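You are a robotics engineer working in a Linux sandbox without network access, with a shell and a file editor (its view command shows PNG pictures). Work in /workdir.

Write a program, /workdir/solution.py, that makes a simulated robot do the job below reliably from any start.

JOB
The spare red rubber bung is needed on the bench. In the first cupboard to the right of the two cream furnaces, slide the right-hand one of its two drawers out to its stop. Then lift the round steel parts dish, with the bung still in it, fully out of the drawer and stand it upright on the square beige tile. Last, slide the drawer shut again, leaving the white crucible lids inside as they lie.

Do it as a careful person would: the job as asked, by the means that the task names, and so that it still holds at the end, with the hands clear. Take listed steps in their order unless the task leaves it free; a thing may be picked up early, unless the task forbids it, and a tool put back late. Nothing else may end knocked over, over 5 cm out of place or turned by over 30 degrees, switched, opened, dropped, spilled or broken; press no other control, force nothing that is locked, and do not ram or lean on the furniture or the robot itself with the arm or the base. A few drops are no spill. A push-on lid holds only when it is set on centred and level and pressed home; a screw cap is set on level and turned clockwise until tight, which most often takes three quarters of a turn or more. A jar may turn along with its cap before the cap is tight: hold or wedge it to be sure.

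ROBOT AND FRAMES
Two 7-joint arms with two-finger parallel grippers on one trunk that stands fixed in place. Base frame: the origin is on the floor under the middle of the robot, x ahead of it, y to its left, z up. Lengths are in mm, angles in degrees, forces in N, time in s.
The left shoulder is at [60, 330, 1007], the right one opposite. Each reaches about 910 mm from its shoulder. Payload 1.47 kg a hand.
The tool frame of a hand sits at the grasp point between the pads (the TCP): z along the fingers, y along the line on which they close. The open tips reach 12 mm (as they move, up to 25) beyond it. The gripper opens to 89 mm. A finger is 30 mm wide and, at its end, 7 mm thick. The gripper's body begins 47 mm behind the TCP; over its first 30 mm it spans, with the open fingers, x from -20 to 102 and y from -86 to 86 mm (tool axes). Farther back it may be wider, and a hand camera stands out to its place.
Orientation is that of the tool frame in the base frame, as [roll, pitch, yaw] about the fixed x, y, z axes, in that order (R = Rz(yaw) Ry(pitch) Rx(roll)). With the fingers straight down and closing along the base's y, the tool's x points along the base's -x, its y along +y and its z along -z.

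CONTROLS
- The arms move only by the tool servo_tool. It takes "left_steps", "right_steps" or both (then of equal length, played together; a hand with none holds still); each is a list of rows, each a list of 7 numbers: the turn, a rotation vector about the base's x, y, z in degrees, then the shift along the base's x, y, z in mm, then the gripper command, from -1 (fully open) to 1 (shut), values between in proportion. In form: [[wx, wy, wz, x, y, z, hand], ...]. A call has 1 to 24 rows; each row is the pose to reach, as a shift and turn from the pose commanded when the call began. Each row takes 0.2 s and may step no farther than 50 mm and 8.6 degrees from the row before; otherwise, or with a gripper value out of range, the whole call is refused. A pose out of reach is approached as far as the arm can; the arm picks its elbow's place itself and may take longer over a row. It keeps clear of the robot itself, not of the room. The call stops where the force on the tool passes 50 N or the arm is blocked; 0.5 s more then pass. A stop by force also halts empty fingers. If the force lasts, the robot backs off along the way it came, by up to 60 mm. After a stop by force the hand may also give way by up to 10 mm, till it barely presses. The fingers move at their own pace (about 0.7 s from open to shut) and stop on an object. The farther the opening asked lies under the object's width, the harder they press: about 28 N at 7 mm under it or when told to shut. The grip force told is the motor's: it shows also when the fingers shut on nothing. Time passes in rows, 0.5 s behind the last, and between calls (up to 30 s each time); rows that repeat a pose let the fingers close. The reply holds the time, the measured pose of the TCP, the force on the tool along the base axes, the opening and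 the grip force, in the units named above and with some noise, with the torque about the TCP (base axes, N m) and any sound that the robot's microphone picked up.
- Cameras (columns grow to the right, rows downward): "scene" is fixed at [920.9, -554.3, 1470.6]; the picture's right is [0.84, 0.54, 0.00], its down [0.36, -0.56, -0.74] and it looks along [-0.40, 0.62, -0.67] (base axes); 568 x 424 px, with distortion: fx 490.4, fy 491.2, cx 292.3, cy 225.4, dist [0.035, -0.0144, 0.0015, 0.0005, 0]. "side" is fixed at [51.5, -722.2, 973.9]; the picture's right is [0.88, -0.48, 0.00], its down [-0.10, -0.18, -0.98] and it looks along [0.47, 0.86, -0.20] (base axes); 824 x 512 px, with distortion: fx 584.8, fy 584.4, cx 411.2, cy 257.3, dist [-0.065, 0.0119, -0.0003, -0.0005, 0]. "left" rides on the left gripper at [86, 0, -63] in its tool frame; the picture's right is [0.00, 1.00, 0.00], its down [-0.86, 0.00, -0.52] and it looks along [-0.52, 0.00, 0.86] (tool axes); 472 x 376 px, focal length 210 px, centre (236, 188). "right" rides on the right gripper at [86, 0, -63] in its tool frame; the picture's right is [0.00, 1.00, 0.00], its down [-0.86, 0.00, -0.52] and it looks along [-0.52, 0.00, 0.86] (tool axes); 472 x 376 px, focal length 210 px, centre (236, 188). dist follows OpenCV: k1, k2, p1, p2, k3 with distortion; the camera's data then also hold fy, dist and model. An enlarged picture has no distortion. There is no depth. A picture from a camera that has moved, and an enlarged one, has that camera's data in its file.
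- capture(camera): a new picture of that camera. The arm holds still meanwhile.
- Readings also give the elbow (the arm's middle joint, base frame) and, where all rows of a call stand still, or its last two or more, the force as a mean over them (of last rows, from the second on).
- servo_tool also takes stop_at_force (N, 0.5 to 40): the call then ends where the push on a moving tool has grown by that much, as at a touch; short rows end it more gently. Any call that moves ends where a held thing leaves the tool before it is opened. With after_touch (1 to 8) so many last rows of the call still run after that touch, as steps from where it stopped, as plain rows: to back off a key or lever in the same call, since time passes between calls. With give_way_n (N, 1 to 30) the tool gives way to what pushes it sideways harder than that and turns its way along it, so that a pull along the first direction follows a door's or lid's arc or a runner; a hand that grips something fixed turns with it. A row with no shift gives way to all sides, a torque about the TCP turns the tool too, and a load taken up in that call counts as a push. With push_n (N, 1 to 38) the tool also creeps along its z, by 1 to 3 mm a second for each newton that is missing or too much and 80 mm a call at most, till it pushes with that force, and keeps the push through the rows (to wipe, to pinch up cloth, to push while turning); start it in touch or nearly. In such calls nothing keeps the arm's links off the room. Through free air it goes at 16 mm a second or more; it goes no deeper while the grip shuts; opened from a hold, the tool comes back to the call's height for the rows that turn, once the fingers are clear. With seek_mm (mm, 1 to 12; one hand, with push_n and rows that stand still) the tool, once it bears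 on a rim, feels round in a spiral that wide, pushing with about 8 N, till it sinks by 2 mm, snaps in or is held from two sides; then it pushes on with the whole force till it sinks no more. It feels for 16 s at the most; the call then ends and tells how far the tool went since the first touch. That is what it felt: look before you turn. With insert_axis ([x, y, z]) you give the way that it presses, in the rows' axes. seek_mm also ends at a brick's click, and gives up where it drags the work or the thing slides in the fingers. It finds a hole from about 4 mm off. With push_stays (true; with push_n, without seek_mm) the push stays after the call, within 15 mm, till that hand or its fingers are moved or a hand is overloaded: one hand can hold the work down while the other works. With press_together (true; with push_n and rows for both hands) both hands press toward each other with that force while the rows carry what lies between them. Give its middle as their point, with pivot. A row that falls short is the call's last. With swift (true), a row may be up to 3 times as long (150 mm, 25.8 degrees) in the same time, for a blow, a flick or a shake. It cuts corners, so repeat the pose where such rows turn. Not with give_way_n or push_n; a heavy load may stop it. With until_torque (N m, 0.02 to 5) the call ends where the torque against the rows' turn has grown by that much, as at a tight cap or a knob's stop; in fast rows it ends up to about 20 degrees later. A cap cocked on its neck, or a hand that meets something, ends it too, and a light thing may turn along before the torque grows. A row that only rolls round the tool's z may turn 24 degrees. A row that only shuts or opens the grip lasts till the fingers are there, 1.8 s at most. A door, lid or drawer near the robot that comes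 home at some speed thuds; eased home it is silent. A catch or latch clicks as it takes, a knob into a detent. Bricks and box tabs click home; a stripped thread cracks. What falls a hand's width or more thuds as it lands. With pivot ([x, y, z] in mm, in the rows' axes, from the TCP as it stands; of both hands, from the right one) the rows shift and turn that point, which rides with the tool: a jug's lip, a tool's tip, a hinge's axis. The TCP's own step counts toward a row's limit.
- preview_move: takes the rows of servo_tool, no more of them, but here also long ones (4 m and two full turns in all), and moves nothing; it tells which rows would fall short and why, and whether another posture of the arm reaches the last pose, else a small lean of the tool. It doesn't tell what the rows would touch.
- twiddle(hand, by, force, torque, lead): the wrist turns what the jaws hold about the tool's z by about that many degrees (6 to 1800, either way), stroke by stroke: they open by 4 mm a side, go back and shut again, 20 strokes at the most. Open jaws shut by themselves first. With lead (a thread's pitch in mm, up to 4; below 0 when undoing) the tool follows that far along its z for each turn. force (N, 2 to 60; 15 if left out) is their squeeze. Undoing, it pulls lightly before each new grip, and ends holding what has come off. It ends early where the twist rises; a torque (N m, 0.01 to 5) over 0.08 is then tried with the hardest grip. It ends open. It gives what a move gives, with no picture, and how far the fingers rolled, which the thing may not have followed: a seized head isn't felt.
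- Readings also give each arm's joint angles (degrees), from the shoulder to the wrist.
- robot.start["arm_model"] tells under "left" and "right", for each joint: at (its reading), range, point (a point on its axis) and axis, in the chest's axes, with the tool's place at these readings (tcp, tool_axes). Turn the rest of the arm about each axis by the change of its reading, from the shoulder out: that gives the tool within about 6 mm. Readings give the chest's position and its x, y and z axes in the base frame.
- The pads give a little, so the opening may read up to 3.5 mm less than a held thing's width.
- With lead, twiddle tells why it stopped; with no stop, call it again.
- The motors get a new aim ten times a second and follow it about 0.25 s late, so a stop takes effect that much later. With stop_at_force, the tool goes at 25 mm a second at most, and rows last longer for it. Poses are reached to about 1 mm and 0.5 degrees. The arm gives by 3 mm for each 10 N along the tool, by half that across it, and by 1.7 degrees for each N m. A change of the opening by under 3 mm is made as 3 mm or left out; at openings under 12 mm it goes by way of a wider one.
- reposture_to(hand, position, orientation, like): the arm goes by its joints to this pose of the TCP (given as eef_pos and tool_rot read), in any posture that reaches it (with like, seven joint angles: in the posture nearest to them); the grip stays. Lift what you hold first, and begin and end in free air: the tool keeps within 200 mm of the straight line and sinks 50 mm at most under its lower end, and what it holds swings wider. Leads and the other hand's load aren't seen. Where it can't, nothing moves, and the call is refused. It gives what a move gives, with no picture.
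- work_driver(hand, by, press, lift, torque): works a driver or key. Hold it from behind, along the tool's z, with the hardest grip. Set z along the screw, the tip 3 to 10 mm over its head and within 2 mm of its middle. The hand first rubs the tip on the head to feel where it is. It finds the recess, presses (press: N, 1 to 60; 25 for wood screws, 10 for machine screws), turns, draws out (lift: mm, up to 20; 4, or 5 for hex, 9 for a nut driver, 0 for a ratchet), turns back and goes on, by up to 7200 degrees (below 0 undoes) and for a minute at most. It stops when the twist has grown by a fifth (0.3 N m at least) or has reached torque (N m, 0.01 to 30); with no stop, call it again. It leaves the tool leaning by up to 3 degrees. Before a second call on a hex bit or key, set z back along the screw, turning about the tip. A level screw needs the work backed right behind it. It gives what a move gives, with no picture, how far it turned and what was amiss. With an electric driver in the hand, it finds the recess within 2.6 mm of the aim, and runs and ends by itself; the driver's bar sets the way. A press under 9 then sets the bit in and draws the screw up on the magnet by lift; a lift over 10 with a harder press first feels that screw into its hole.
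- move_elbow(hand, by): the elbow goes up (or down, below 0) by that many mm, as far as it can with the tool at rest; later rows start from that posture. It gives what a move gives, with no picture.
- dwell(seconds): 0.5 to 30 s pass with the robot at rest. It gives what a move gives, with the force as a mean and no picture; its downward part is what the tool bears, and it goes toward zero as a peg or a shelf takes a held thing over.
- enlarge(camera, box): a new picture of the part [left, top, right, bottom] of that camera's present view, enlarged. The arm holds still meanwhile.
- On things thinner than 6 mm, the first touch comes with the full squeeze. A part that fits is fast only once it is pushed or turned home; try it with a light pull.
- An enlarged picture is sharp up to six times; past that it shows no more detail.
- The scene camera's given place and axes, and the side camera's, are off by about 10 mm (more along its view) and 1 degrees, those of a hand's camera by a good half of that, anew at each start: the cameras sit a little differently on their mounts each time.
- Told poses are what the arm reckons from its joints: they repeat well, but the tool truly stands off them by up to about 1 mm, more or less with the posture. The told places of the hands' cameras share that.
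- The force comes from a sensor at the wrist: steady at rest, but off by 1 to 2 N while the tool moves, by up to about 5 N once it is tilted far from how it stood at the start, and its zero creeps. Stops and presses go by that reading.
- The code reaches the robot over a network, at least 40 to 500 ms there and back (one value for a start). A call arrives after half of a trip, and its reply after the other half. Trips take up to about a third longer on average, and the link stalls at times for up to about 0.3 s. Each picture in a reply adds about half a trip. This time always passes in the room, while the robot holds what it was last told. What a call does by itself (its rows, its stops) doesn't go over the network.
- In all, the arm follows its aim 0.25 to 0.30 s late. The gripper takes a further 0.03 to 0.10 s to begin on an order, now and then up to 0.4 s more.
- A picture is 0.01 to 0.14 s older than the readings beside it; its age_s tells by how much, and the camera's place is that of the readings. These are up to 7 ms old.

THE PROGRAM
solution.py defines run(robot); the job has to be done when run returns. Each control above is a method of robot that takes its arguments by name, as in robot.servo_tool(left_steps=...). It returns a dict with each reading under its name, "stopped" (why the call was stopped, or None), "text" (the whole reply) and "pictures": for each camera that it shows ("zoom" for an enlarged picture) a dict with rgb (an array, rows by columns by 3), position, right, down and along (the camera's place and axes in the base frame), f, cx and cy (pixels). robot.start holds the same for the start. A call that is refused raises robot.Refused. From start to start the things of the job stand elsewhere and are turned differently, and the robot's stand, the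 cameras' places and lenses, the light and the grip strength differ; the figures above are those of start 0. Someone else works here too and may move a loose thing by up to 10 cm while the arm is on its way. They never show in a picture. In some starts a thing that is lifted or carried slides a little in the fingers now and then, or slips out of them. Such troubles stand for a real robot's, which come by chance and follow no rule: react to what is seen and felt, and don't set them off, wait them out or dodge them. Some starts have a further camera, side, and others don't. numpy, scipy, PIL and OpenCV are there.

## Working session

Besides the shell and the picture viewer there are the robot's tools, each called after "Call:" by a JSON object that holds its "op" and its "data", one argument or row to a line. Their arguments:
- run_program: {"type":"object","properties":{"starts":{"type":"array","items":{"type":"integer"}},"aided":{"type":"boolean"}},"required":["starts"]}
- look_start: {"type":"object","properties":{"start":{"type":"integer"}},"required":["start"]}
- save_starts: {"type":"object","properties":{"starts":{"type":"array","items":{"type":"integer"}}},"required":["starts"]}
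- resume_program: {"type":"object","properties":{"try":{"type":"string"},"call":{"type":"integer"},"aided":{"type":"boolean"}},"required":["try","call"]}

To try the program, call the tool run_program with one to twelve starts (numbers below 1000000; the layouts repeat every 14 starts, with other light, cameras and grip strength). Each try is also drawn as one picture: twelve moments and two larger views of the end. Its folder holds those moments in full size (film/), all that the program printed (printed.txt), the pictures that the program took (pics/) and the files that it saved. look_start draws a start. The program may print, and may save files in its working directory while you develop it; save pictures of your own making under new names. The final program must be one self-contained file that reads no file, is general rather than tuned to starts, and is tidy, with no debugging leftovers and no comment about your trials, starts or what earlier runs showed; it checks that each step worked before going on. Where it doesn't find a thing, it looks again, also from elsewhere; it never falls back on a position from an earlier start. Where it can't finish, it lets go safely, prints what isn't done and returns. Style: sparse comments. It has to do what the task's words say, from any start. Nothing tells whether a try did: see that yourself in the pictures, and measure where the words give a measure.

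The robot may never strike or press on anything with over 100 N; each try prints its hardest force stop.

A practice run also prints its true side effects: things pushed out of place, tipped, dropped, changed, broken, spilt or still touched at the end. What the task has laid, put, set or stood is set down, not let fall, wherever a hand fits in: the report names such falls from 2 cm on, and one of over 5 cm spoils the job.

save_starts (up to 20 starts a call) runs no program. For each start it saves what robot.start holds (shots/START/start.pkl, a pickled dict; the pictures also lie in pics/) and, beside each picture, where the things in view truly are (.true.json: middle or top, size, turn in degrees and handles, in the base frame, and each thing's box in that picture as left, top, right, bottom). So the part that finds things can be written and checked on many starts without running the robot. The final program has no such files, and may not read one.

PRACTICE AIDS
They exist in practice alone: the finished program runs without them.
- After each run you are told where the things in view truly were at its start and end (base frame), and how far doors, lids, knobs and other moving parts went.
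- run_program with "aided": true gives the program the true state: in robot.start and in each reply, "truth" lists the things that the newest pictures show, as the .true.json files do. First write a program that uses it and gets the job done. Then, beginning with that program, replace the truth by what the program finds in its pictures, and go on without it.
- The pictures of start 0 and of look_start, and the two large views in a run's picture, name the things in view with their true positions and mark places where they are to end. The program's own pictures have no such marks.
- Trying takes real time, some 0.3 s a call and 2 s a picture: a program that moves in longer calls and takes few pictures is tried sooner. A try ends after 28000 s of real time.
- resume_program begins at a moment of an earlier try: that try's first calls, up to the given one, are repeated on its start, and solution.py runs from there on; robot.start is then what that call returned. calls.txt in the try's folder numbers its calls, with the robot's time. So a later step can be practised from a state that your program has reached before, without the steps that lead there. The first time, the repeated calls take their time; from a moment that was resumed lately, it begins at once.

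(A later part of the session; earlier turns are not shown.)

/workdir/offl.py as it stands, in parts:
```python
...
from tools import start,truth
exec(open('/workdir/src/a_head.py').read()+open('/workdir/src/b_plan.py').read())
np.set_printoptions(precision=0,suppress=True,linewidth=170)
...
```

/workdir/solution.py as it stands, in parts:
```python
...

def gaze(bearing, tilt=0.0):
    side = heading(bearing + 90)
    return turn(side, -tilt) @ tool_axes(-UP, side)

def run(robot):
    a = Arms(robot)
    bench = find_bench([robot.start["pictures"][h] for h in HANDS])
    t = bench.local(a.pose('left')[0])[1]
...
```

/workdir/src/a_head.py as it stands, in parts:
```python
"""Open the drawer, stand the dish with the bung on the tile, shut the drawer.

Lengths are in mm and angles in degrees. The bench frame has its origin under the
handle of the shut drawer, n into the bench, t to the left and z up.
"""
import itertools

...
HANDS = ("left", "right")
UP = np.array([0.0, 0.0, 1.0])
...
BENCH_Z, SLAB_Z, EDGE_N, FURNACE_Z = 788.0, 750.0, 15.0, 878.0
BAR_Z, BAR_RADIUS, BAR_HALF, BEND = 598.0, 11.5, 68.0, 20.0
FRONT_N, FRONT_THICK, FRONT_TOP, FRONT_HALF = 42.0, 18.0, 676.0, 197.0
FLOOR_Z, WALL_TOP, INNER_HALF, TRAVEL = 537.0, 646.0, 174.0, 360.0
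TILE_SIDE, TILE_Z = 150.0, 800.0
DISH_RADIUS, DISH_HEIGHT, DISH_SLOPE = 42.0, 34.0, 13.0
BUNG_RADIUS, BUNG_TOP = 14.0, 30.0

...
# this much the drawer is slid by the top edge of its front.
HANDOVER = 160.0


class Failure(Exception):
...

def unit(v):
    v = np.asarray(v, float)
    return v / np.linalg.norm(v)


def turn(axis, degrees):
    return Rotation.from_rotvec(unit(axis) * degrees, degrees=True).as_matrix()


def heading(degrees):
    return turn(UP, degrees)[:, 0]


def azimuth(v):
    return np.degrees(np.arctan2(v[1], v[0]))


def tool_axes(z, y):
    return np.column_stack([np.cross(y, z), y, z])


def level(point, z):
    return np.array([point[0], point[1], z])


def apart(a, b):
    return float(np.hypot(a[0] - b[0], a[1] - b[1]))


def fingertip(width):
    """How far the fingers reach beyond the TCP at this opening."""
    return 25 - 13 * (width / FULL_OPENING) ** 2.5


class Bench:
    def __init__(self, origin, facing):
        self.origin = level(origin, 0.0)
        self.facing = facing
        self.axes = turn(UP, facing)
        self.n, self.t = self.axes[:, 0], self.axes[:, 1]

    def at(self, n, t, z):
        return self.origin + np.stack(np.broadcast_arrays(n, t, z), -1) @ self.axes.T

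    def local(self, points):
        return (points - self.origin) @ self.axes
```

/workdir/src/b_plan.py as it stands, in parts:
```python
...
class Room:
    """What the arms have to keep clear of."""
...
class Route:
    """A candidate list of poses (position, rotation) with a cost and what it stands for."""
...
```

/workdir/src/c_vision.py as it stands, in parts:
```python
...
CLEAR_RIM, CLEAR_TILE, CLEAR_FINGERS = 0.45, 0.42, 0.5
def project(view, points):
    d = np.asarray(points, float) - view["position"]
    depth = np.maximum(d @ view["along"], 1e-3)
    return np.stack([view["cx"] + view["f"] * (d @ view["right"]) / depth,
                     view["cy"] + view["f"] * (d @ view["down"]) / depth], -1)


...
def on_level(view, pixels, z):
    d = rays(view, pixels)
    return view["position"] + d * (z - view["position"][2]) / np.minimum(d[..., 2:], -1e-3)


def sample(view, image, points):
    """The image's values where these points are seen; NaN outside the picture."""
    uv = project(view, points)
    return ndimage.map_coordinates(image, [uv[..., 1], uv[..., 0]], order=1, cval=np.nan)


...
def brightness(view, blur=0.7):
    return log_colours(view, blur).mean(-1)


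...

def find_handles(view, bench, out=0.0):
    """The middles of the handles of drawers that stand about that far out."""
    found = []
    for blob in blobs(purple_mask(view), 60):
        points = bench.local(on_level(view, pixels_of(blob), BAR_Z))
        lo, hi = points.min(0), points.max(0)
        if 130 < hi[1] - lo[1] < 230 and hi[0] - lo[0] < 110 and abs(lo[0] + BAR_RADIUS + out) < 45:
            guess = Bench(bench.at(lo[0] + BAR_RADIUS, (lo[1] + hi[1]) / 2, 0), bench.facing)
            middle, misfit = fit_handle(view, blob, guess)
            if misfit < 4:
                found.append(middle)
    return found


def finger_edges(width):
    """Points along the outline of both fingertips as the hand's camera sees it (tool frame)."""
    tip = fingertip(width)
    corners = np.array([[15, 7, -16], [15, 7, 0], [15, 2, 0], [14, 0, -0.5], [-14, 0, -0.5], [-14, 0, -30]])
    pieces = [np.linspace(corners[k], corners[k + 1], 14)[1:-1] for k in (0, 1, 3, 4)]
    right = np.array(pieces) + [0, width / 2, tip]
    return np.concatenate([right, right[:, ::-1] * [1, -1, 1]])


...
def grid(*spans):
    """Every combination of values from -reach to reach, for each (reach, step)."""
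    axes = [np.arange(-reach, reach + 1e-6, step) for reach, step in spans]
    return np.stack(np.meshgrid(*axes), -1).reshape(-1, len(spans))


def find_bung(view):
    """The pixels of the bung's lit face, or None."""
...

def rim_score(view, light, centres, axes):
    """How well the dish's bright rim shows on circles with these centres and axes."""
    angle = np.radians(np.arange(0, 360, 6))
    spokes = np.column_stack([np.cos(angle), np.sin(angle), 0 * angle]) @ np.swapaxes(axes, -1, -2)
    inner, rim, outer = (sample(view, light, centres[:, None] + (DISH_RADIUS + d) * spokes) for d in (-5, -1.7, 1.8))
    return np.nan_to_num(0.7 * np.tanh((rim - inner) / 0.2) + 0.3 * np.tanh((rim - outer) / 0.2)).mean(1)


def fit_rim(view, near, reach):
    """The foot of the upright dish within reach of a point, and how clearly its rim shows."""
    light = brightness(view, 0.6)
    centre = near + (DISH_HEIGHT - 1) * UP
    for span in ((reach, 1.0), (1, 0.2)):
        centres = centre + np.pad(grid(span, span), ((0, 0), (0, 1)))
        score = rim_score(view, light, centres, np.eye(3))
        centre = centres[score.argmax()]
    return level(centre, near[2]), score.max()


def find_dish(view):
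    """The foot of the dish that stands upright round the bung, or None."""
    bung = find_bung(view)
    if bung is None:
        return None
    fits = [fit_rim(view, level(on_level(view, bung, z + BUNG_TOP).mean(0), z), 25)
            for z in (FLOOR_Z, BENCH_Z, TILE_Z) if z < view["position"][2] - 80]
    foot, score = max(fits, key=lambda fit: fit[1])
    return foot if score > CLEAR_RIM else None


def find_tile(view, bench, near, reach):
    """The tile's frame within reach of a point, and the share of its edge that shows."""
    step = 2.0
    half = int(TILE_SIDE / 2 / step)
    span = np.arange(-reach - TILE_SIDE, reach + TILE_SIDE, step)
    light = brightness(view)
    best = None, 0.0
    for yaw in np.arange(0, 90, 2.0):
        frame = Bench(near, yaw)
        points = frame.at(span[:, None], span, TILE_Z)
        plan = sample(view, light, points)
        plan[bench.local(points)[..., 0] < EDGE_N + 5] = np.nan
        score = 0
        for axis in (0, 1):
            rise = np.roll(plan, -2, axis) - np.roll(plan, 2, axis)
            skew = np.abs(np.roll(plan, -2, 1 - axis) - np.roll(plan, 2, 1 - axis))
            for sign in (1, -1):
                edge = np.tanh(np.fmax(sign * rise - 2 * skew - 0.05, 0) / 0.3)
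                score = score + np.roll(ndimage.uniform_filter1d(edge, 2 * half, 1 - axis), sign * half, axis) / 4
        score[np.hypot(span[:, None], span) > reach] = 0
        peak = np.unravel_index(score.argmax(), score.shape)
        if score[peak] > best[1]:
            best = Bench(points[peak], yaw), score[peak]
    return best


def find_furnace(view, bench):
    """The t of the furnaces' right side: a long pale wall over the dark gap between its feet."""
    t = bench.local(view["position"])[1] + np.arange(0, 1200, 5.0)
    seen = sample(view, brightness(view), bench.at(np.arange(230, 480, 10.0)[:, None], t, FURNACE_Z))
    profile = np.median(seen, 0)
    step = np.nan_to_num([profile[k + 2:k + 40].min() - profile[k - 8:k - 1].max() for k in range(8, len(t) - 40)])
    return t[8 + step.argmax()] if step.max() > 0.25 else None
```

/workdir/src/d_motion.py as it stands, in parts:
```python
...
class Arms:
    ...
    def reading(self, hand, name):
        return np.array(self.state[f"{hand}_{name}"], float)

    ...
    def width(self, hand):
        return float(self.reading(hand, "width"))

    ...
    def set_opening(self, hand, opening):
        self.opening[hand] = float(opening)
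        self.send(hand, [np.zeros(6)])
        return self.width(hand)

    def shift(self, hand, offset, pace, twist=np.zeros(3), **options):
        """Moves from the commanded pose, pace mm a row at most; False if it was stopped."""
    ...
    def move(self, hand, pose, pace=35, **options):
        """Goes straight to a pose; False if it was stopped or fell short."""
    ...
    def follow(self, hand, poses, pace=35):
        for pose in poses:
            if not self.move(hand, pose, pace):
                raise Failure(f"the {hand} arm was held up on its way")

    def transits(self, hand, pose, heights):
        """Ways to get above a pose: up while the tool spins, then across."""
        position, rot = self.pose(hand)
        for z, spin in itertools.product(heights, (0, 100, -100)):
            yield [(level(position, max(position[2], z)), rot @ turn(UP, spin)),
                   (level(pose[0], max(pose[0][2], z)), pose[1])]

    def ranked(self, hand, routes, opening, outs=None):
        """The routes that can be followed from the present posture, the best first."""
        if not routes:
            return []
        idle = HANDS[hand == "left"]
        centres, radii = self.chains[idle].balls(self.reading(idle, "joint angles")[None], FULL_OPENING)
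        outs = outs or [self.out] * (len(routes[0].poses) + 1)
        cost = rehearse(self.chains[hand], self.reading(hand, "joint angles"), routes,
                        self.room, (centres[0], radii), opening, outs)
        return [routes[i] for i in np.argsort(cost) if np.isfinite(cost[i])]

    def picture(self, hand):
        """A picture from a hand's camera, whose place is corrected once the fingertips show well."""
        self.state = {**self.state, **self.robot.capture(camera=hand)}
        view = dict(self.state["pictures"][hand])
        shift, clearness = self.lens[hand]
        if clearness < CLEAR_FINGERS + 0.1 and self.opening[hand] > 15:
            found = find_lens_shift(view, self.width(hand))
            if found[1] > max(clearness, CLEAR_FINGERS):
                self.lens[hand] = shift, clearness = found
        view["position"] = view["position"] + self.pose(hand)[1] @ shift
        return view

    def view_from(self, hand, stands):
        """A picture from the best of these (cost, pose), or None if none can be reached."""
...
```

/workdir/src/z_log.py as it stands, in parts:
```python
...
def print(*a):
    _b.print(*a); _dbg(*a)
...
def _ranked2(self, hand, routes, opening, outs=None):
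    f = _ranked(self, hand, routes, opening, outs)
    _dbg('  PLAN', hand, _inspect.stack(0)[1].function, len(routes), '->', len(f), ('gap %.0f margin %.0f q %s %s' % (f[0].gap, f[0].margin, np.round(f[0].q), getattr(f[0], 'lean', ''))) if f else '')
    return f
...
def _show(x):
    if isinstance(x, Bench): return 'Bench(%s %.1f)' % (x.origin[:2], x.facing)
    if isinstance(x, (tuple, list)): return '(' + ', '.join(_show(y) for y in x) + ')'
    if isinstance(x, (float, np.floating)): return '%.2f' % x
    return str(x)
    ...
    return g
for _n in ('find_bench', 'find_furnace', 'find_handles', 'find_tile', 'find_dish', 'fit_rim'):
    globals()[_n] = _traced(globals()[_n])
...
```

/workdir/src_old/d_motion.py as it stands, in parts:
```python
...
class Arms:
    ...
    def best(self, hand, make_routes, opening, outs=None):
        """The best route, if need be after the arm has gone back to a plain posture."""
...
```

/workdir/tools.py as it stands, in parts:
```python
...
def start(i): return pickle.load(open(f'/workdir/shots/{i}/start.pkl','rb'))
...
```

```bash
cd /workdir && python3 - <<'E'
s=open('src/a_head.py').read()
s=s.replace("598.0, 11.5, 68.0, 20.0","598.0, 10.5, 64.0, 18.0")
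s=s.replace("BUNG_RADIUS, BUNG_TOP = 14.0, 30.0","BUNG_TOP = 30.0\nPAIR_SPACING = 397.0  # between the handles of one cupboard; it is wider from cupboard to cupboard")
s=s.replace("def level(point",'''def gaze(bearing, tilt=0.0):
    """The tool's axes when its camera faces a bearing and the fingers rise toward it by tilt."""
    side = heading(bearing + 90)
    return turn(side, -tilt) @ tool_axes(-UP, side)


def level(point''')
s=s.replace('''class Bench:
''','''def first_found(candidates, what):
    for candidate in candidates:
        if candidate is not None:
            return candidate
    raise Failure(f"{what} wasn't found")


class Frame:
    """A level frame: n along its facing, t to the left of that, z the height over the floor."""

''')
s=s.replace("Lengths are in mm and angles in degrees. The bench frame has its origin under the\nhandle of the shut drawer, n into the bench, t to the left and z up.","Lengths are in mm and angles in degrees. The bench frame has its origin under the\nhandle of the shut drawer and faces into the bench.")
open('src/a_head.py','w').write(s)

s=open('src/c_vision.py').read().replace('Bench(','Frame(')
s=s.replace('''def find_handles(view, bench, out=0.0):
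    """The middles of the handles of drawers that stand about that far out."""''','''def find_handles(view, bench):
    """The middles of the drawer handles that show whole."""''')
s=s.replace("abs(lo[0] + BAR_RADIUS + out) < 45","-TRAVEL - 60 < lo[0] < 40")
s=s.replace('''def finger_edges(''','''def find_drawer(view, bench, furnace_t):
    """The bench frame at the right-hand drawer of the first cupboard right of the furnaces."""
    handles = [h for h in find_handles(view, bench) if abs(bench.local(h)[0]) < 45]
    for left, right in itertools.permutations(handles, 2):
        from_furnace = furnace_t - bench.local((left + right) / 2)[1]
        if abs((left - right) @ bench.t - PAIR_SPACING) < 40 and 0 < from_furnace < 2 * PAIR_SPACING:
            return Frame(right, azimuth(2 * unit(left - right) + bench.t) - 90)
    return None


def finger_edges(''')
a=s.index('def rim_score('); b=s.index('def find_tile(')
s=s[:a]+'''def fit_rim(view, near, reach):
    """The foot of the upright dish within reach of a point, by its bright rim, or None."""
    light = brightness(view, 0.6)
    spokes = np.array([heading(a) for a in range(0, 360, 6)])
    centre = near + (DISH_HEIGHT - 1) * UP
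    for span in ((reach, 1.0), (1, 0.2)):
        centres = centre + np.pad(grid(span, span), ((0, 0), (0, 1)))
        inner, rim, outer = (sample(view, light, centres[:, None] + (DISH_RADIUS + d) * spokes)
                             for d in (-5, -1.7, 1.8))
        score = np.nan_to_num(0.7 * np.tanh((rim - inner) / 0.2) + 0.3 * np.tanh((rim - outer) / 0.2)).mean(1)
        centre = centres[score.argmax()]
    return level(centre, near[2]) if score.max() > CLEAR_RIM else None


def find_dish(view, surface):
    """The feet of the upright dish and of the bung in it; surface gives the height under a point."""
    pixels = find_bung(view)
    for z in (TILE_Z, BENCH_Z, FLOOR_Z):
        if pixels is not None and z < view["position"][2] - 80:
            bung = level(on_level(view, pixels, z + BUNG_TOP).mean(0), z)
            dish = fit_rim(view, bung, 25) if surface(bung) == z else None
            if dish is not None:
                return dish, bung
    return None


'''+s[b:]
s=s.replace('''"""The tile's frame within reach of a point, and the share of its edge that shows."""''','''"""The frame of the tile within reach of a point, by the straight edges of a pale square."""''')
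s=s.replace("    best = None, 0.0\n    for yaw","    best = None, CLEAR_TILE\n    for yaw")
s=s.replace("            best = Frame(points[peak], yaw), score[peak]\n    return best","            best = Frame(points[peak], yaw), score[peak]\n    return best[0]")
open('src/c_vision.py','w').write(s)
E
sed -i 's/Bench(/Frame(/g; s/isinstance(x, Bench)/isinstance(x, Frame)/' dev.py src/z_log.py
sed -i "s/'find_handles', 'find_tile'/'find_drawer', 'find_handles', 'find_tile'/" src/z_log.py
cat > src/e_job.py <<'E'


# ---------------------------------------------------------------- the job

def finger_reach(lean):
    """How far the lowest corner of a shut finger lies under the TCP when it leans edgeways."""
    lean = np.radians(abs(lean))
    return fingertip(0) * np.cos(lean) + 15 * np.sin(lean)


class Pinch:
    """A hold on the dish's wall at a bearing; leaning along the rim lengthens the arm's reach."""

    def __init__(self, bearing, lean, side):
        self.bearing, self.lean = bearing, lean
        self.opening = 20 + abs(lean) / 12
        outward, slope = heading(bearing), np.radians(DISH_SLOPE)
        down = -UP * np.cos(slope) - outward * np.sin(slope)
        normal = outward * np.cos(slope) - UP * np.sin(slope)
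        along_rim = np.cross(normal, down) * np.sign(lean) * min(6.0, abs(lean) / 5)
        rim = outward * (DISH_RADIUS - 3.5 - abs(lean) / 45) + UP * DISH_HEIGHT
        self.rot = turn(normal, lean) @ tool_axes(down, normal * side)
        self.offset = rim + down * (23 - finger_reach(lean)) - along_rim
        self.backing = -34 * down

    def pose(self, foot, spin=0.0, backed=False):
        """The tool's pose when the dish, turned by spin, has its foot there."""
        spun = turn(UP, spin)
        return foot + spun @ (self.offset + self.backing * backed), spun @ self.rot


class Job(Arms):
    def __init__(self, robot):
        super().__init__(robot)
        self.hand = "left"
        self.tile = None
        self.anchored = False
        self.carrying = False
        self.failed_bearings = []

    @property
    def bench(self):
        return self.room.bench

    def plan(self, make_routes, opening, outs=None):
        """The best route, if need be from a fresh posture or for the other hand."""
        for remedy in (None, self.reset_posture, self.change_hands):
            if remedy:
                remedy()
            for route in self.ranked(self.hand, list(make_routes()), opening, outs)[:1]:
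                return route
        raise Failure("neither arm has a clear way")

    def reset_posture(self):
        self.park(self.hand)
        self.state = self.robot.move_elbow(hand=self.hand, by=300)

    def change_hands(self):
        self.hand = other_hand(self.hand)
        self.reset_posture()

    def park(self, hand):
        """Takes a hand out of the way of the drawer, the tile and the other arm."""
        shoulder, outward = self.chains[hand].shoulder, 1 if hand == "left" else -1
        work = [self.bench.at(n, t, 0) for n in (-TRAVEL, -180, 0) for t in (-200, 0, 200)]
        work.append(self.chains[other_hand(hand)].shoulder)
        routes = []
        for angle, spin in itertools.product(range(0, 91, 15), (0, 60, 120)):
            place = level(shoulder + 330 * heading(outward * angle), 1060)
            crowding = max(0, 480 - min(apart(place, w) for w in work)) / 10
            pose = place, gaze(outward * (angle + spin))
            routes += [Route(way, crowding) for way in self.transits(hand, pose, (900, 1060))]
        for route in self.ranked(hand, routes, self.opening[hand])[:1]:
            self.follow(hand, route.poses)

    # -- looking round

    def glances(self):
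        """Pictures of both hands, at first as they stand, then turned on the spot."""
        yield [self.robot.start["pictures"][hand] for hand in HANDS]
        for _ in range(3):
            for hand in HANDS:
                unwinding = -np.sign(self.reading(hand, "joint angles")[6]) * (1 if hand == "left" else -1)
                self.shift(hand, 20 * UP, 35, 35 * unwinding * UP)
            yield [self.picture(hand) for hand in HANDS]

    def views_of_bench(self, t, looks):
        """Pictures from in front of the bench, for each (hand, sideways, swing, tilt) in turn."""
        bench = self.bench
        for hand, sideways, swing, tilt in looks:
            view = self.view_from(hand, [
                (abs(n + 200) / 20 + abs(dt) / 25, (bench.at(n, t + sideways + dt, z), gaze(bench.facing + swing, tilt)))
                for n, dt, z in itertools.product((-120, -200, -280), (-200, -100, 0, 100), (1040, 1100))])
            if view:
                yield view

    def views_down_on(self, points):
        """Pictures from above, of each of these points in turn."""
        for point in points:
            z = max(point[2] + 190, BENCH_Z + 40)
            stands = [(tilt / 2, (level(point - back * heading(bearing), z), gaze(bearing, tilt)))
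                      for bearing in range(0, 360, 30) for back, tilt in ((25, 0), (150, 15), (260, 30))]
            view = self.view_from(self.hand, stands)
            if not view:
                self.reset_posture()
                view = self.view_from(self.hand, stands)
            if view:
                yield view

    def survey(self):
        bench = first_found(map(find_bench, self.glances()), "the bench")
        t = bench.local(self.pose("left")[0])[1]
        self.room = Room(bench, t + 200)
        views = self.views_of_bench(t, [("left", 0, 40, 35), ("left", 100, 65, 35), ("left", -250, 25, 35),
                                        ("left", 350, 50, 35), ("right", -350, 30, 35)])
        furnace_t = first_found((find_furnace(view, bench) for view in views), "the furnace")
        self.room = Room(bench, furnace_t)
        seen = []
        for view in self.views_of_bench(furnace_t - 430, [("left", 0, 0, 25), ("left", 150, -15, 15),
                                                          ("left", -150, 15, 15), ("right", -250, 20, 20)]):
            seen.append(view)
            drawer = find_drawer(view, bench, furnace_t)
            if drawer:
                break
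        else:
            raise Failure("the drawer wasn't found")
        self.room = Room(drawer, furnace_t - bench.local(drawer.origin)[1])
        middle = drawer.at(320, 100, TILE_Z)
        views = itertools.chain(seen, self.views_down_on(drawer.at(250, t, TILE_Z) for t in (100, -150, 350)))
        self.tile = first_found((find_tile(view, drawer, middle, 450) for view in views), "the tile")
        self.hand = min(HANDS, key=lambda h: apart(self.tile.origin, self.chains[h].shoulder))
        self.park(other_hand(self.hand))

    # -- the drawer

    def see_handle(self, view):
        """The middle of the drawer's handle, from which it is also noted how far out it is."""
        for middle in find_handles(view, self.bench):
            if abs(self.bench.local(middle)[1]) < 60:
                if not self.anchored:
                    self.room.bench, self.anchored = Frame(middle, self.bench.facing), True
                self.out = -self.bench.local(middle)[0]
                return middle
        return None

    def views_of_handle(self):
        """Pictures from where the hand is, then from farther back and from either side."""
        yield self.picture(self.hand)
        position, rot = self.pose(self.hand)
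        back = position - 40 * rot[:, 2]
        for place in (back, back + 50 * self.bench.t, back - 50 * self.bench.t):
            if self.ranked(self.hand, [Route([(place, rot), (position, rot)])], self.opening[self.hand]):
                self.follow(self.hand, [(place, rot)])
                yield self.picture(self.hand)

    def locate_handle(self, views):
        return first_found(map(self.see_handle, views), "the drawer's handle")

    def handle_routes(self, target):
        bench = self.bench
        here, there = bench.at(-self.out, 0, BAR_Z), bench.at(-target, 0, BAR_Z)
        for tilt, swing, side in itertools.product((45, 52), (-40, -20, 0, 20, 40), (1, -1)):
            inward = turn(bench.t, tilt) @ bench.n
            across = np.cross(inward, bench.t)
            rot = tool_axes(turn(across, swing) @ inward, across * side)
            look = here - 90 * rot[:, 2]
            for way in self.transits(self.hand, (look - 50 * bench.n, rot), (800, 900)):
                yield Route(way + [(look, rot), (here, rot), (there, rot), (there - 50 * rot[:, 2], rot)],
                            abs(swing) / 8)

    def front_routes(self, target):
        bench, middle = self.bench, FRONT_N + FRONT_THICK / 2
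        for t, lean, side in itertools.product((-120, -60, 0, 60, 120), (-30, 0, 30), (1, -1)):
            rot = turn(bench.n, lean) @ tool_axes(-UP, bench.n * side)
            z = FRONT_TOP - 23 + finger_reach(lean)
            here, there = bench.at(middle - self.out, t, z), bench.at(middle - target, t, z)
            for way in self.transits(self.hand, (here, rot), (780, 900)):
                yield Route(way + [(here + 35 * UP, rot), (here, rot), (there, rot), (there + 80 * UP, rot)],
                            abs(lean) / 8 + abs(t) / 40)

    def slide_by_handle(self, target):
        route = self.plan(lambda: self.handle_routes(target), 42, [self.out] * 5 + [target] * 2)
        self.approach(route.poses[:3], 42)
        bar, rot = self.locate_handle(self.views_of_handle()), route.poses[2][1]
        self.follow(self.hand, [(bar - 45 * rot[:, 2], rot)])
        return self.grip_and_slide((bar, rot), 2 * BAR_RADIUS, target, -(50 if target else 90) * rot[:, 2])

    def slide_by_front(self, target):
        route = self.plan(lambda: self.front_routes(target), 48, [self.out] * 5 + [target] * 2)
        self.approach(route.poses[:3], 48)
        if self.grip_and_slide(route.poses[3], FRONT_THICK, target, 80 * UP):
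            return True
        self.locate_handle(self.views_down_on(self.bench.at(-self.out - 30, t, BAR_Z) for t in (0, 80, -80)))
        return False

    def approach(self, poses, opening):
        self.follow(self.hand, poses[:1])
        self.opening[self.hand] = opening
        self.follow(self.hand, poses[1:])

    def grip_and_slide(self, pose, thickness, target, retreat):
        """Takes hold, slides the drawer and lets go; True if it got there with the hold kept."""
        hand, opening = self.hand, self.opening[self.hand]

        def holds():
            return abs(self.width(hand) - thickness) < 5

        done = self.move(hand, pose, 5, stop_at_force=6)
        if done:
            self.set_opening(hand, 0)
            done = holds() and self.slide_to(target) and holds()
            self.set_opening(hand, opening)
        self.shift(hand, retreat, 20)
        return done

    def slide(self, target, pace, **options):
        before = self.pose(self.hand)[0]
        free = self.shift(self.hand, self.bench.n * (self.out - target), pace, **options)
        self.out -= (self.pose(self.hand)[0] - before) @ self.bench.n
        return free

    def slide_to(self, target):
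        """Slides the held drawer, slowly at both ends of its travel, where it feels for the stop."""
        way = np.sign(target - self.out)
        if way > 0 and self.out < 20:
            self.slide(30, 2)
        if 0 < target < TRAVEL:
            self.slide(target, 10, give_way_n=8)
            return abs(self.out - target) < 25
        if abs(target - self.out) > 30:
            self.slide(target - 18 * way, 10, give_way_n=8)
        for force in (12, 24, 38):
            met = not self.slide(target + (15 + force) * way, 2, stop_at_force=force)
            if met and (target - self.out) * way < 2:
                return True
        return met and (target - self.out) * way < 6

    def persist(self, action, target):
        if not any(action(target) for _ in range(3)):
            raise Failure("the drawer couldn't be slid")

    def open_drawer(self):
        self.persist(self.slide_by_handle, HANDOVER)
        self.persist(self.slide_by_front, TRAVEL)

    def shut_and_check(self, target):
        felt_home = self.slide_by_handle(target)
        self.locate_handle(self.views_of_handle())
        return felt_home and self.out < 5

    def shut_drawer(self):
        self.persist(self.slide_by_front, HANDOVER)
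        self.persist(self.shut_and_check, 0.0)

    # -- the dish

    def off_tile_centre(self, point):
        return np.abs(self.tile.local(point)[:2]).max()

    def surface(self, point):
        if self.off_tile_centre(point) < TILE_SIDE / 2:
            return TILE_Z
        return BENCH_Z if self.bench.local(point)[0] > EDGE_N else FLOOR_Z

    def see_tile(self, view):
        tile = find_tile(view, self.bench, self.tile.origin, 140)
        self.tile = tile or self.tile
        return tile

    def search_dish(self, hint):
        """The feet of the dish and of the bung, looked for at the hint first."""
        in_drawer = [self.bench.at(n - self.out, t, FLOOR_Z) for n, t in ((220, 0), (150, -90), (150, 90))]
        on_bench = [self.tile.origin, self.bench.at(120, 0, 0)]
        for view in self.views_down_on(level(p, self.surface(p)) for p in [hint] + in_drawer + on_bench):
            tile = self.see_tile(view) if view["position"][2] > TILE_Z + 130 else None
            found = find_dish(view, self.surface)
            if found and (tile or found[0][2] == FLOOR_Z or apart(found[0], self.tile.origin) > 250):
                return found
        raise Failure("the dish wasn't found upright with the bung in it")

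    def set_downs(self, pinch, fallback=False):
        """Ways to stand the dish on the tile, or else short of it: (cost, foot, spin)."""
        homeward = azimuth(self.chains[self.hand].shoulder - self.tile.origin)
        spin = homeward - azimuth(pinch.offset - 247 * pinch.rot[:, 2])
        ways = [(0, 0), (30, 0), (-30, 0), (60, 0), (-60, 0), (0, 12), (0, 24)] + [(0, 160)] * fallback
        for swing, nearer in ways:
            foot = self.tile.origin + nearer * heading(homeward)
            if self.bench.local(foot)[0] > EDGE_N + DISH_RADIUS:
                yield nearer * 1.2, level(foot, self.surface(foot)), spin + swing

    def dish_routes(self, dish, bung):
        picks = []
        for lean, side, bearing in itertools.product((0, 25, -25, 45, -45), (1, -1), range(0, 360, 20)):
            pinch = Pinch(bearing, lean, side)
            if lean and pinch.rot[2, 0] < 0:  # the camera would hang low
                continue
            cost = 4 * max(0, (bung - dish) @ heading(bearing) - 2)
            cost += 15 * sum(heading(bearing) @ heading(b) > 0.8 for b in self.failed_bearings)
            hover = pinch.pose(dish, backed=True)
            for way in self.transits(self.hand, hover, (max(860, hover[0][2] + 30),)):
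                picks.append(Route(way + [hover, pinch.pose(dish), pinch.pose(level(dish, CARRY_Z))],
                                   cost, pinch=pinch))
        picks = self.ranked(self.hand, picks, 25)
        distance = apart(self.tile.origin, self.chains[self.hand].shoulder)
        for lean in (0, 25, 45):
            stretch = max(0, distance - 720 - 1.7 * lean)
            for pick in [p for p in picks if abs(p.pinch.lean) == lean][:16]:
                for cost, foot, spin in self.set_downs(pick.pinch):
                    poses = [pick.pinch.pose(level(foot, CARRY_Z), spin), pick.pinch.pose(foot, spin)]
                    yield Route(pick.poses + poses, pick.cost + cost + (lean + stretch) / 5, pinch=pick.pinch)

    def holds_dish(self):
        self.carrying = 2 < self.width(self.hand) < 14
        return self.carrying

    def take_dish(self, dish, route):
        hand, pinch = self.hand, route.pinch
        self.approach(route.poses[:3], pinch.opening)
        dish = fit_rim(self.picture(hand), dish, 10)
        if dish is None:
            return False
        self.follow(hand, [pinch.pose(dish, backed=True)])
        self.move(hand, pinch.pose(dish), 4, stop_at_force=4)
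        if np.linalg.norm(self.pose(hand)[0] - pinch.pose(dish)[0]) < 6:
            self.set_opening(hand, 0)
            if self.holds_dish():
                return True
        self.failed_bearings.append(pinch.bearing)
        self.release(pinch)
        return False

    def carry(self, pose, pace=30):
        """Moves with the dish; False if it has left the fingers."""
        arrived = self.move(self.hand, pose, pace)
        if self.holds_dish() and not arrived:
            raise Failure("the arm was held up with the dish")
        return self.carrying

    def aim_at_tile(self, pinch):
        """Brings the dish over the tile as it lies now; gives the tool's height for setting down."""
        hand = self.hand
        for _ in range(5):
            position, rot = self.pose(hand)
            if not self.see_tile(self.picture(hand)):
                if not self.carry((position + 60 * UP - 40 * unit(level(position - self.chains[hand].shoulder, 0)), rot)):
                    return None
                continue
            routes = [Route([pinch.pose(level(foot, CARRY_Z), spin), pinch.pose(foot, spin)], cost)
                      for cost, foot, spin in self.set_downs(pinch, fallback=True)]
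            for route in routes:
                route.cost += np.linalg.norm(route.poses[0][0] - position) / 3
            over, down = first_found(self.ranked(hand, routes, 25), "a way to the tile").poses
            if not self.carry(over):
                return None
            if apart(over[0], position) < 25:
                return down[0][2]
        raise Failure("the tile wasn't found again")

    def lower(self, z):
        """Lowers the dish till it bears, which is expected with the tool at height z."""
        for force in (3, 5, 8):
            drop = self.pose(self.hand)[0][2] - z
            touched = not self.shift(self.hand, -(drop + 14) * UP, 2, stop_at_force=force)
            if touched and self.pose(self.hand)[0][2] < z + 5:
                break
        return touched

    def release(self, pinch):
        backing = self.pose(self.hand)[1] @ pinch.rot.T @ pinch.backing
        self.set_opening(self.hand, pinch.opening)
        self.carrying = False
        self.shift(self.hand, backing, 8)
        self.shift(self.hand, 40 * UP, 20)

    def bring_dish(self, dish, bung):
        """One go at standing the dish on the tile; gives where to look for it afterwards."""
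        route = self.plan(lambda: self.dish_routes(dish, bung), 25)
        hand, pinch = self.hand, route.pinch
        if not self.take_dish(dish, route):
            return dish
        position, rot = self.pose(hand)
        z = None
        if (self.carry((position + 20 * UP, rot), 7) and self.carry((level(position, route.poses[4][0][2]), rot))
                and self.carry(route.poses[5])):
            z = self.aim_at_tile(pinch)
        if z is not None and not self.lower(z) and self.holds_dish():
            raise Failure("nothing was felt under the dish")
        position, rot = self.pose(hand)
        self.release(pinch)
        return position - rot @ pinch.rot.T @ pinch.offset

    def move_dish(self):
        dish, bung = self.search_dish(self.bench.at(220 - self.out, 0, FLOOR_Z))
        for _ in range(6):
            dish, bung = self.search_dish(self.bring_dish(dish, bung))
            if self.off_tile_centre(dish) < TILE_SIDE / 2 - DISH_RADIUS:
                return
        raise Failure("the dish couldn't be brought onto the tile")

    def let_go_safely(self):
        """Sets down the dish if it is held, opens a shut hand and draws it back."""
        hand = self.hand
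        if self.carrying:
            position = self.pose(hand)[0]
            self.shift(hand, -(position[2] - self.surface(position) - 15) * UP, 4, stop_at_force=4)
        if self.opening[hand] == 0:
            self.set_opening(hand, self.width(hand) + 16)
            self.shift(hand, 60 * (UP if self.carrying else -self.pose(hand)[1][:, 2]), 10, stop_at_force=10)


def run(robot):
    job = Job(robot)
    steps = [("finding the drawer and the tile", job.survey), ("opening the drawer", job.open_drawer),
             ("standing the dish on the tile", job.move_dish), ("shutting the drawer", job.shut_drawer)]
    for k, (_, step) in enumerate(steps):
        try:
            step()
        except (Failure, robot.Refused) as trouble:
            print(f"Not done: {', '.join(name for name, _ in steps[k:])} ({trouble}).")
            with contextlib.suppress(robot.Refused):
                job.let_go_safely()
            return
    print("The dish stands on the tile with the bung in it, and the drawer is shut.")
E
python3 - <<'E'
s=open('/workdir/src/a_head.py').read()
s=s.replace("import itertools","import contextlib\nimport itertools")
s=s.replace("HANDOVER = 160.0\n","HANDOVER = 160.0\nCARRY_Z = TILE_Z + 35\n")
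s=s.replace("def unit(v):",'''def other_hand(hand):
    return HANDS[hand == "left"]


def unit(v):''')
open('/workdir/src/a_head.py','w').write(s)
s=open('/workdir/src/d_motion.py').read()
s=s.replace('idle = HANDS[hand == "left"]','idle = other_hand(hand)')
open('/workdir/src/d_motion.py','w').write(s)
s=open('/workdir/src/z_log.py').read()
s=s.replace("getattr(f[0], 'lean', '')","getattr(getattr(f[0], 'pinch', ''), 'lean', '')")
open('/workdir/src/z_log.py','w').write(s)
E
cat > build.sh <<'E'
#!/bin/bash
cd /workdir
cat src/a_head.py src/b_plan.py src/c_vision.py src/d_motion.py src/e_job.py > solution.py
if [ "$1" = dev ]; then cat src/z_log.py >> solution.py; fi
python3 -c "import ast;ast.parse(open('solution.py').read())"; wc -l solution.py
E
chmod +x build.sh; ./build.sh dev; python3 -m pyflakes solution.py 2>&1 | head
```

```text
1064 solution.py
python3.13: No module named pyflakes
```

Call:
{"op": "run_program", "data": {
  "starts": [0,3,6,12],
  "aided": true
}}

```text
start 0: the program ran to its end; ended at 143 s after 69 calls; force stops 0; side effects: none; picture: runs/008_start0/film.png
truly, at the start (base frame, mm): right furnace right drawer middle [785.0, 169.0, 576.0], slid to 0.0 (shut 0.0, open 360.0); cooling tile middle [810.0, 414.0, 794.0], turned 13.0 degrees; right furnace latch middle [236.0, 545.0, 1066.0], turned to -0.0 degrees (shut 0.0, open 120.0); spare thermocouple middle [616.0, 622.0, 792.0], turned 35.0 degrees
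truly, at the end (base frame, mm): right furnace right drawer middle [785.0, 169.0, 576.0], slid to 0.3 (shut 0.0, open 360.0); steel weighing dish middle [814.0, 419.0, 817.0], turned 128.0 degrees; cooling tile middle [810.0, 414.0, 794.0], turned 13.0 degrees; right furnace cupboard right door middle [675.0, 68.0, 298.0], turned to 0.0 degrees (shut 0.0, open 105.0)
truly, parts that move: right furnace right drawer slides from 0 (shut) to 360 (open) mm: 0 at the start, 0 to 360 on the way, 0.3 at the end; right furnace latch turns from 0 (shut) to 120 (open) degrees: -0 at the start, -0 to -0 on the way, -0 at the end; right furnace cupboard right door turns from 0 (shut) to 105 (open) degrees: 0 at the start, 0 to 0 on the way, 0 at the end; right furnace left drawer slides from 0 (shut) to 360 (open) mm: 0 at the start, 0 to 0 on the way, 0 at the end
The dish stands on the tile with the bung in it, and the drawer is shut.

start 3: the program ran to its end; ended at 171 s after 73 calls; force stops 0; side effects: none; picture: runs/008_start3/film.png
truly, at the start (base frame, mm): right furnace right drawer middle [609.0, 629.0, 576.0], slid to 0.0 (shut 0.0, open 360.0); cooling tile middle [614.0, 768.0, 794.0], turned -111.0 degrees
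truly, at the end (base frame, mm): right furnace right drawer middle [609.0, 629.0, 576.0], slid to -0.0 (shut 0.0, open 360.0); steel weighing dish middle [614.0, 767.0, 817.0], turned -100.0 degrees; cooling tile middle [614.0, 768.0, 794.0], turned -111.0 degrees; right furnace cupboard right door middle [499.0, 528.0, 298.0], turned to 0.0 degrees (shut 0.0, open 105.0); rubber bung middle [614.0, 768.0, 817.0], turned -99.0 degrees
truly, parts that move: right furnace right drawer slides from 0 (shut) to 360 (open) mm: 0 at the start, 0 to 360 on the way, -0 at the end; right furnace cupboard right door turns from 0 (shut) to 105 (open) degrees: 0 at the start, 0 to 0 on the way, 0 at the end; right furnace left drawer slides from 0 (shut) to 360 (open) mm: 0 at the start, 0 to 0 on the way, 0 at the end
The dish stands on the tile with the bung in it, and the drawer is shut.

start 6: the program ran to its end; ended at 142 s after 68 calls; force stops 0; side effects: none; picture: runs/008_start6/film.png
truly, at the start (base frame, mm): right furnace right drawer middle [629.0, -608.0, 576.0], slid to 0.0 (shut 0.0, open 360.0); cooling tile middle [685.0, -544.0, 794.0], turned -63.0 degrees
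truly, at the end (base frame, mm): right furnace right drawer middle [629.0, -608.0, 576.0], slid to -0.0 (shut 0.0, open 360.0); steel weighing dish middle [685.0, -549.0, 817.0], turned -168.0 degrees; cooling tile middle [685.0, -544.0, 794.0], turned -63.0 degrees; rubber bung middle [686.0, -548.0, 817.0], turned -166.0 degrees; right furnace cupboard right door middle [528.0, -498.0, 298.0], turned to 0.0 degrees (shut 0.0, open 105.0); right furnace left drawer middle [908.0, -329.0, 576.0], slid to 0.0 (shut 0.0, open 360.0)
truly, parts that move: right furnace right drawer slides from 0 (shut) to 360 (open) mm: 0 at the start, 0 to 360 on the way, -0 at the end; right furnace latch turns from 0 (shut) to 120 (open) degrees: -0 at the start, -0 to -0 on the way, -0 at the end; right furnace cupboard right door turns from 0 (shut) to 105 (open) degrees: 0 at the start, 0 to 0 on the way, 0 at the end; right furnace left drawer slides from 0 (shut) to 360 (open) mm: 0 at the start, 0 to 0 on the way, 0 at the end
The dish stands on the tile with the bung in it, and the drawer is shut.

start 12: the program ran to its end; ended at 142 s after 66 calls; force stops 0; side effects: none; picture: runs/008_start12/film.png
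truly, at the start (base frame, mm): right furnace right drawer middle [775.0, 64.0, 576.0], slid to 0.0 (shut 0.0, open 360.0); cooling tile middle [739.0, 183.0, 794.0], turned -67.0 degrees; right furnace latch middle [652.0, 719.0, 1066.0], turned to -0.0 degrees (shut 0.0, open 120.0)
truly, at the end (base frame, mm): right furnace right drawer middle [775.0, 64.0, 576.0], slid to -0.0 (shut 0.0, open 360.0); steel weighing dish middle [741.0, 185.0, 817.0], turned 71.0 degrees; cooling tile middle [739.0, 183.0, 794.0], turned -67.0 degrees; rubber bung middle [741.0, 184.0, 817.0], turned 71.0 degrees; right furnace cupboard right door middle [626.0, 71.0, 298.0], turned to 0.0 degrees (shut 0.0, open 105.0)
truly, parts that move: right furnace right drawer slides from 0 (shut) to 360 (open) mm: 0 at the start, 0 to 360 on the way, -0 at the end; right furnace latch turns from 0 (shut) to 120 (open) degrees: -0 at the start, -0 to -0 on the way, -0 at the end; right furnace cupboard right door turns from 0 (shut) to 105 (open) degrees: 0 at the start, 0 to 0 on the way, 0 at the end; right furnace left drawer slides from 0 (shut) to 360 (open) mm: 0 at the start, 0 to 0 on the way, 0 at the end
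The dish stands on the tile with the bung in it, and the drawer is shut.
```

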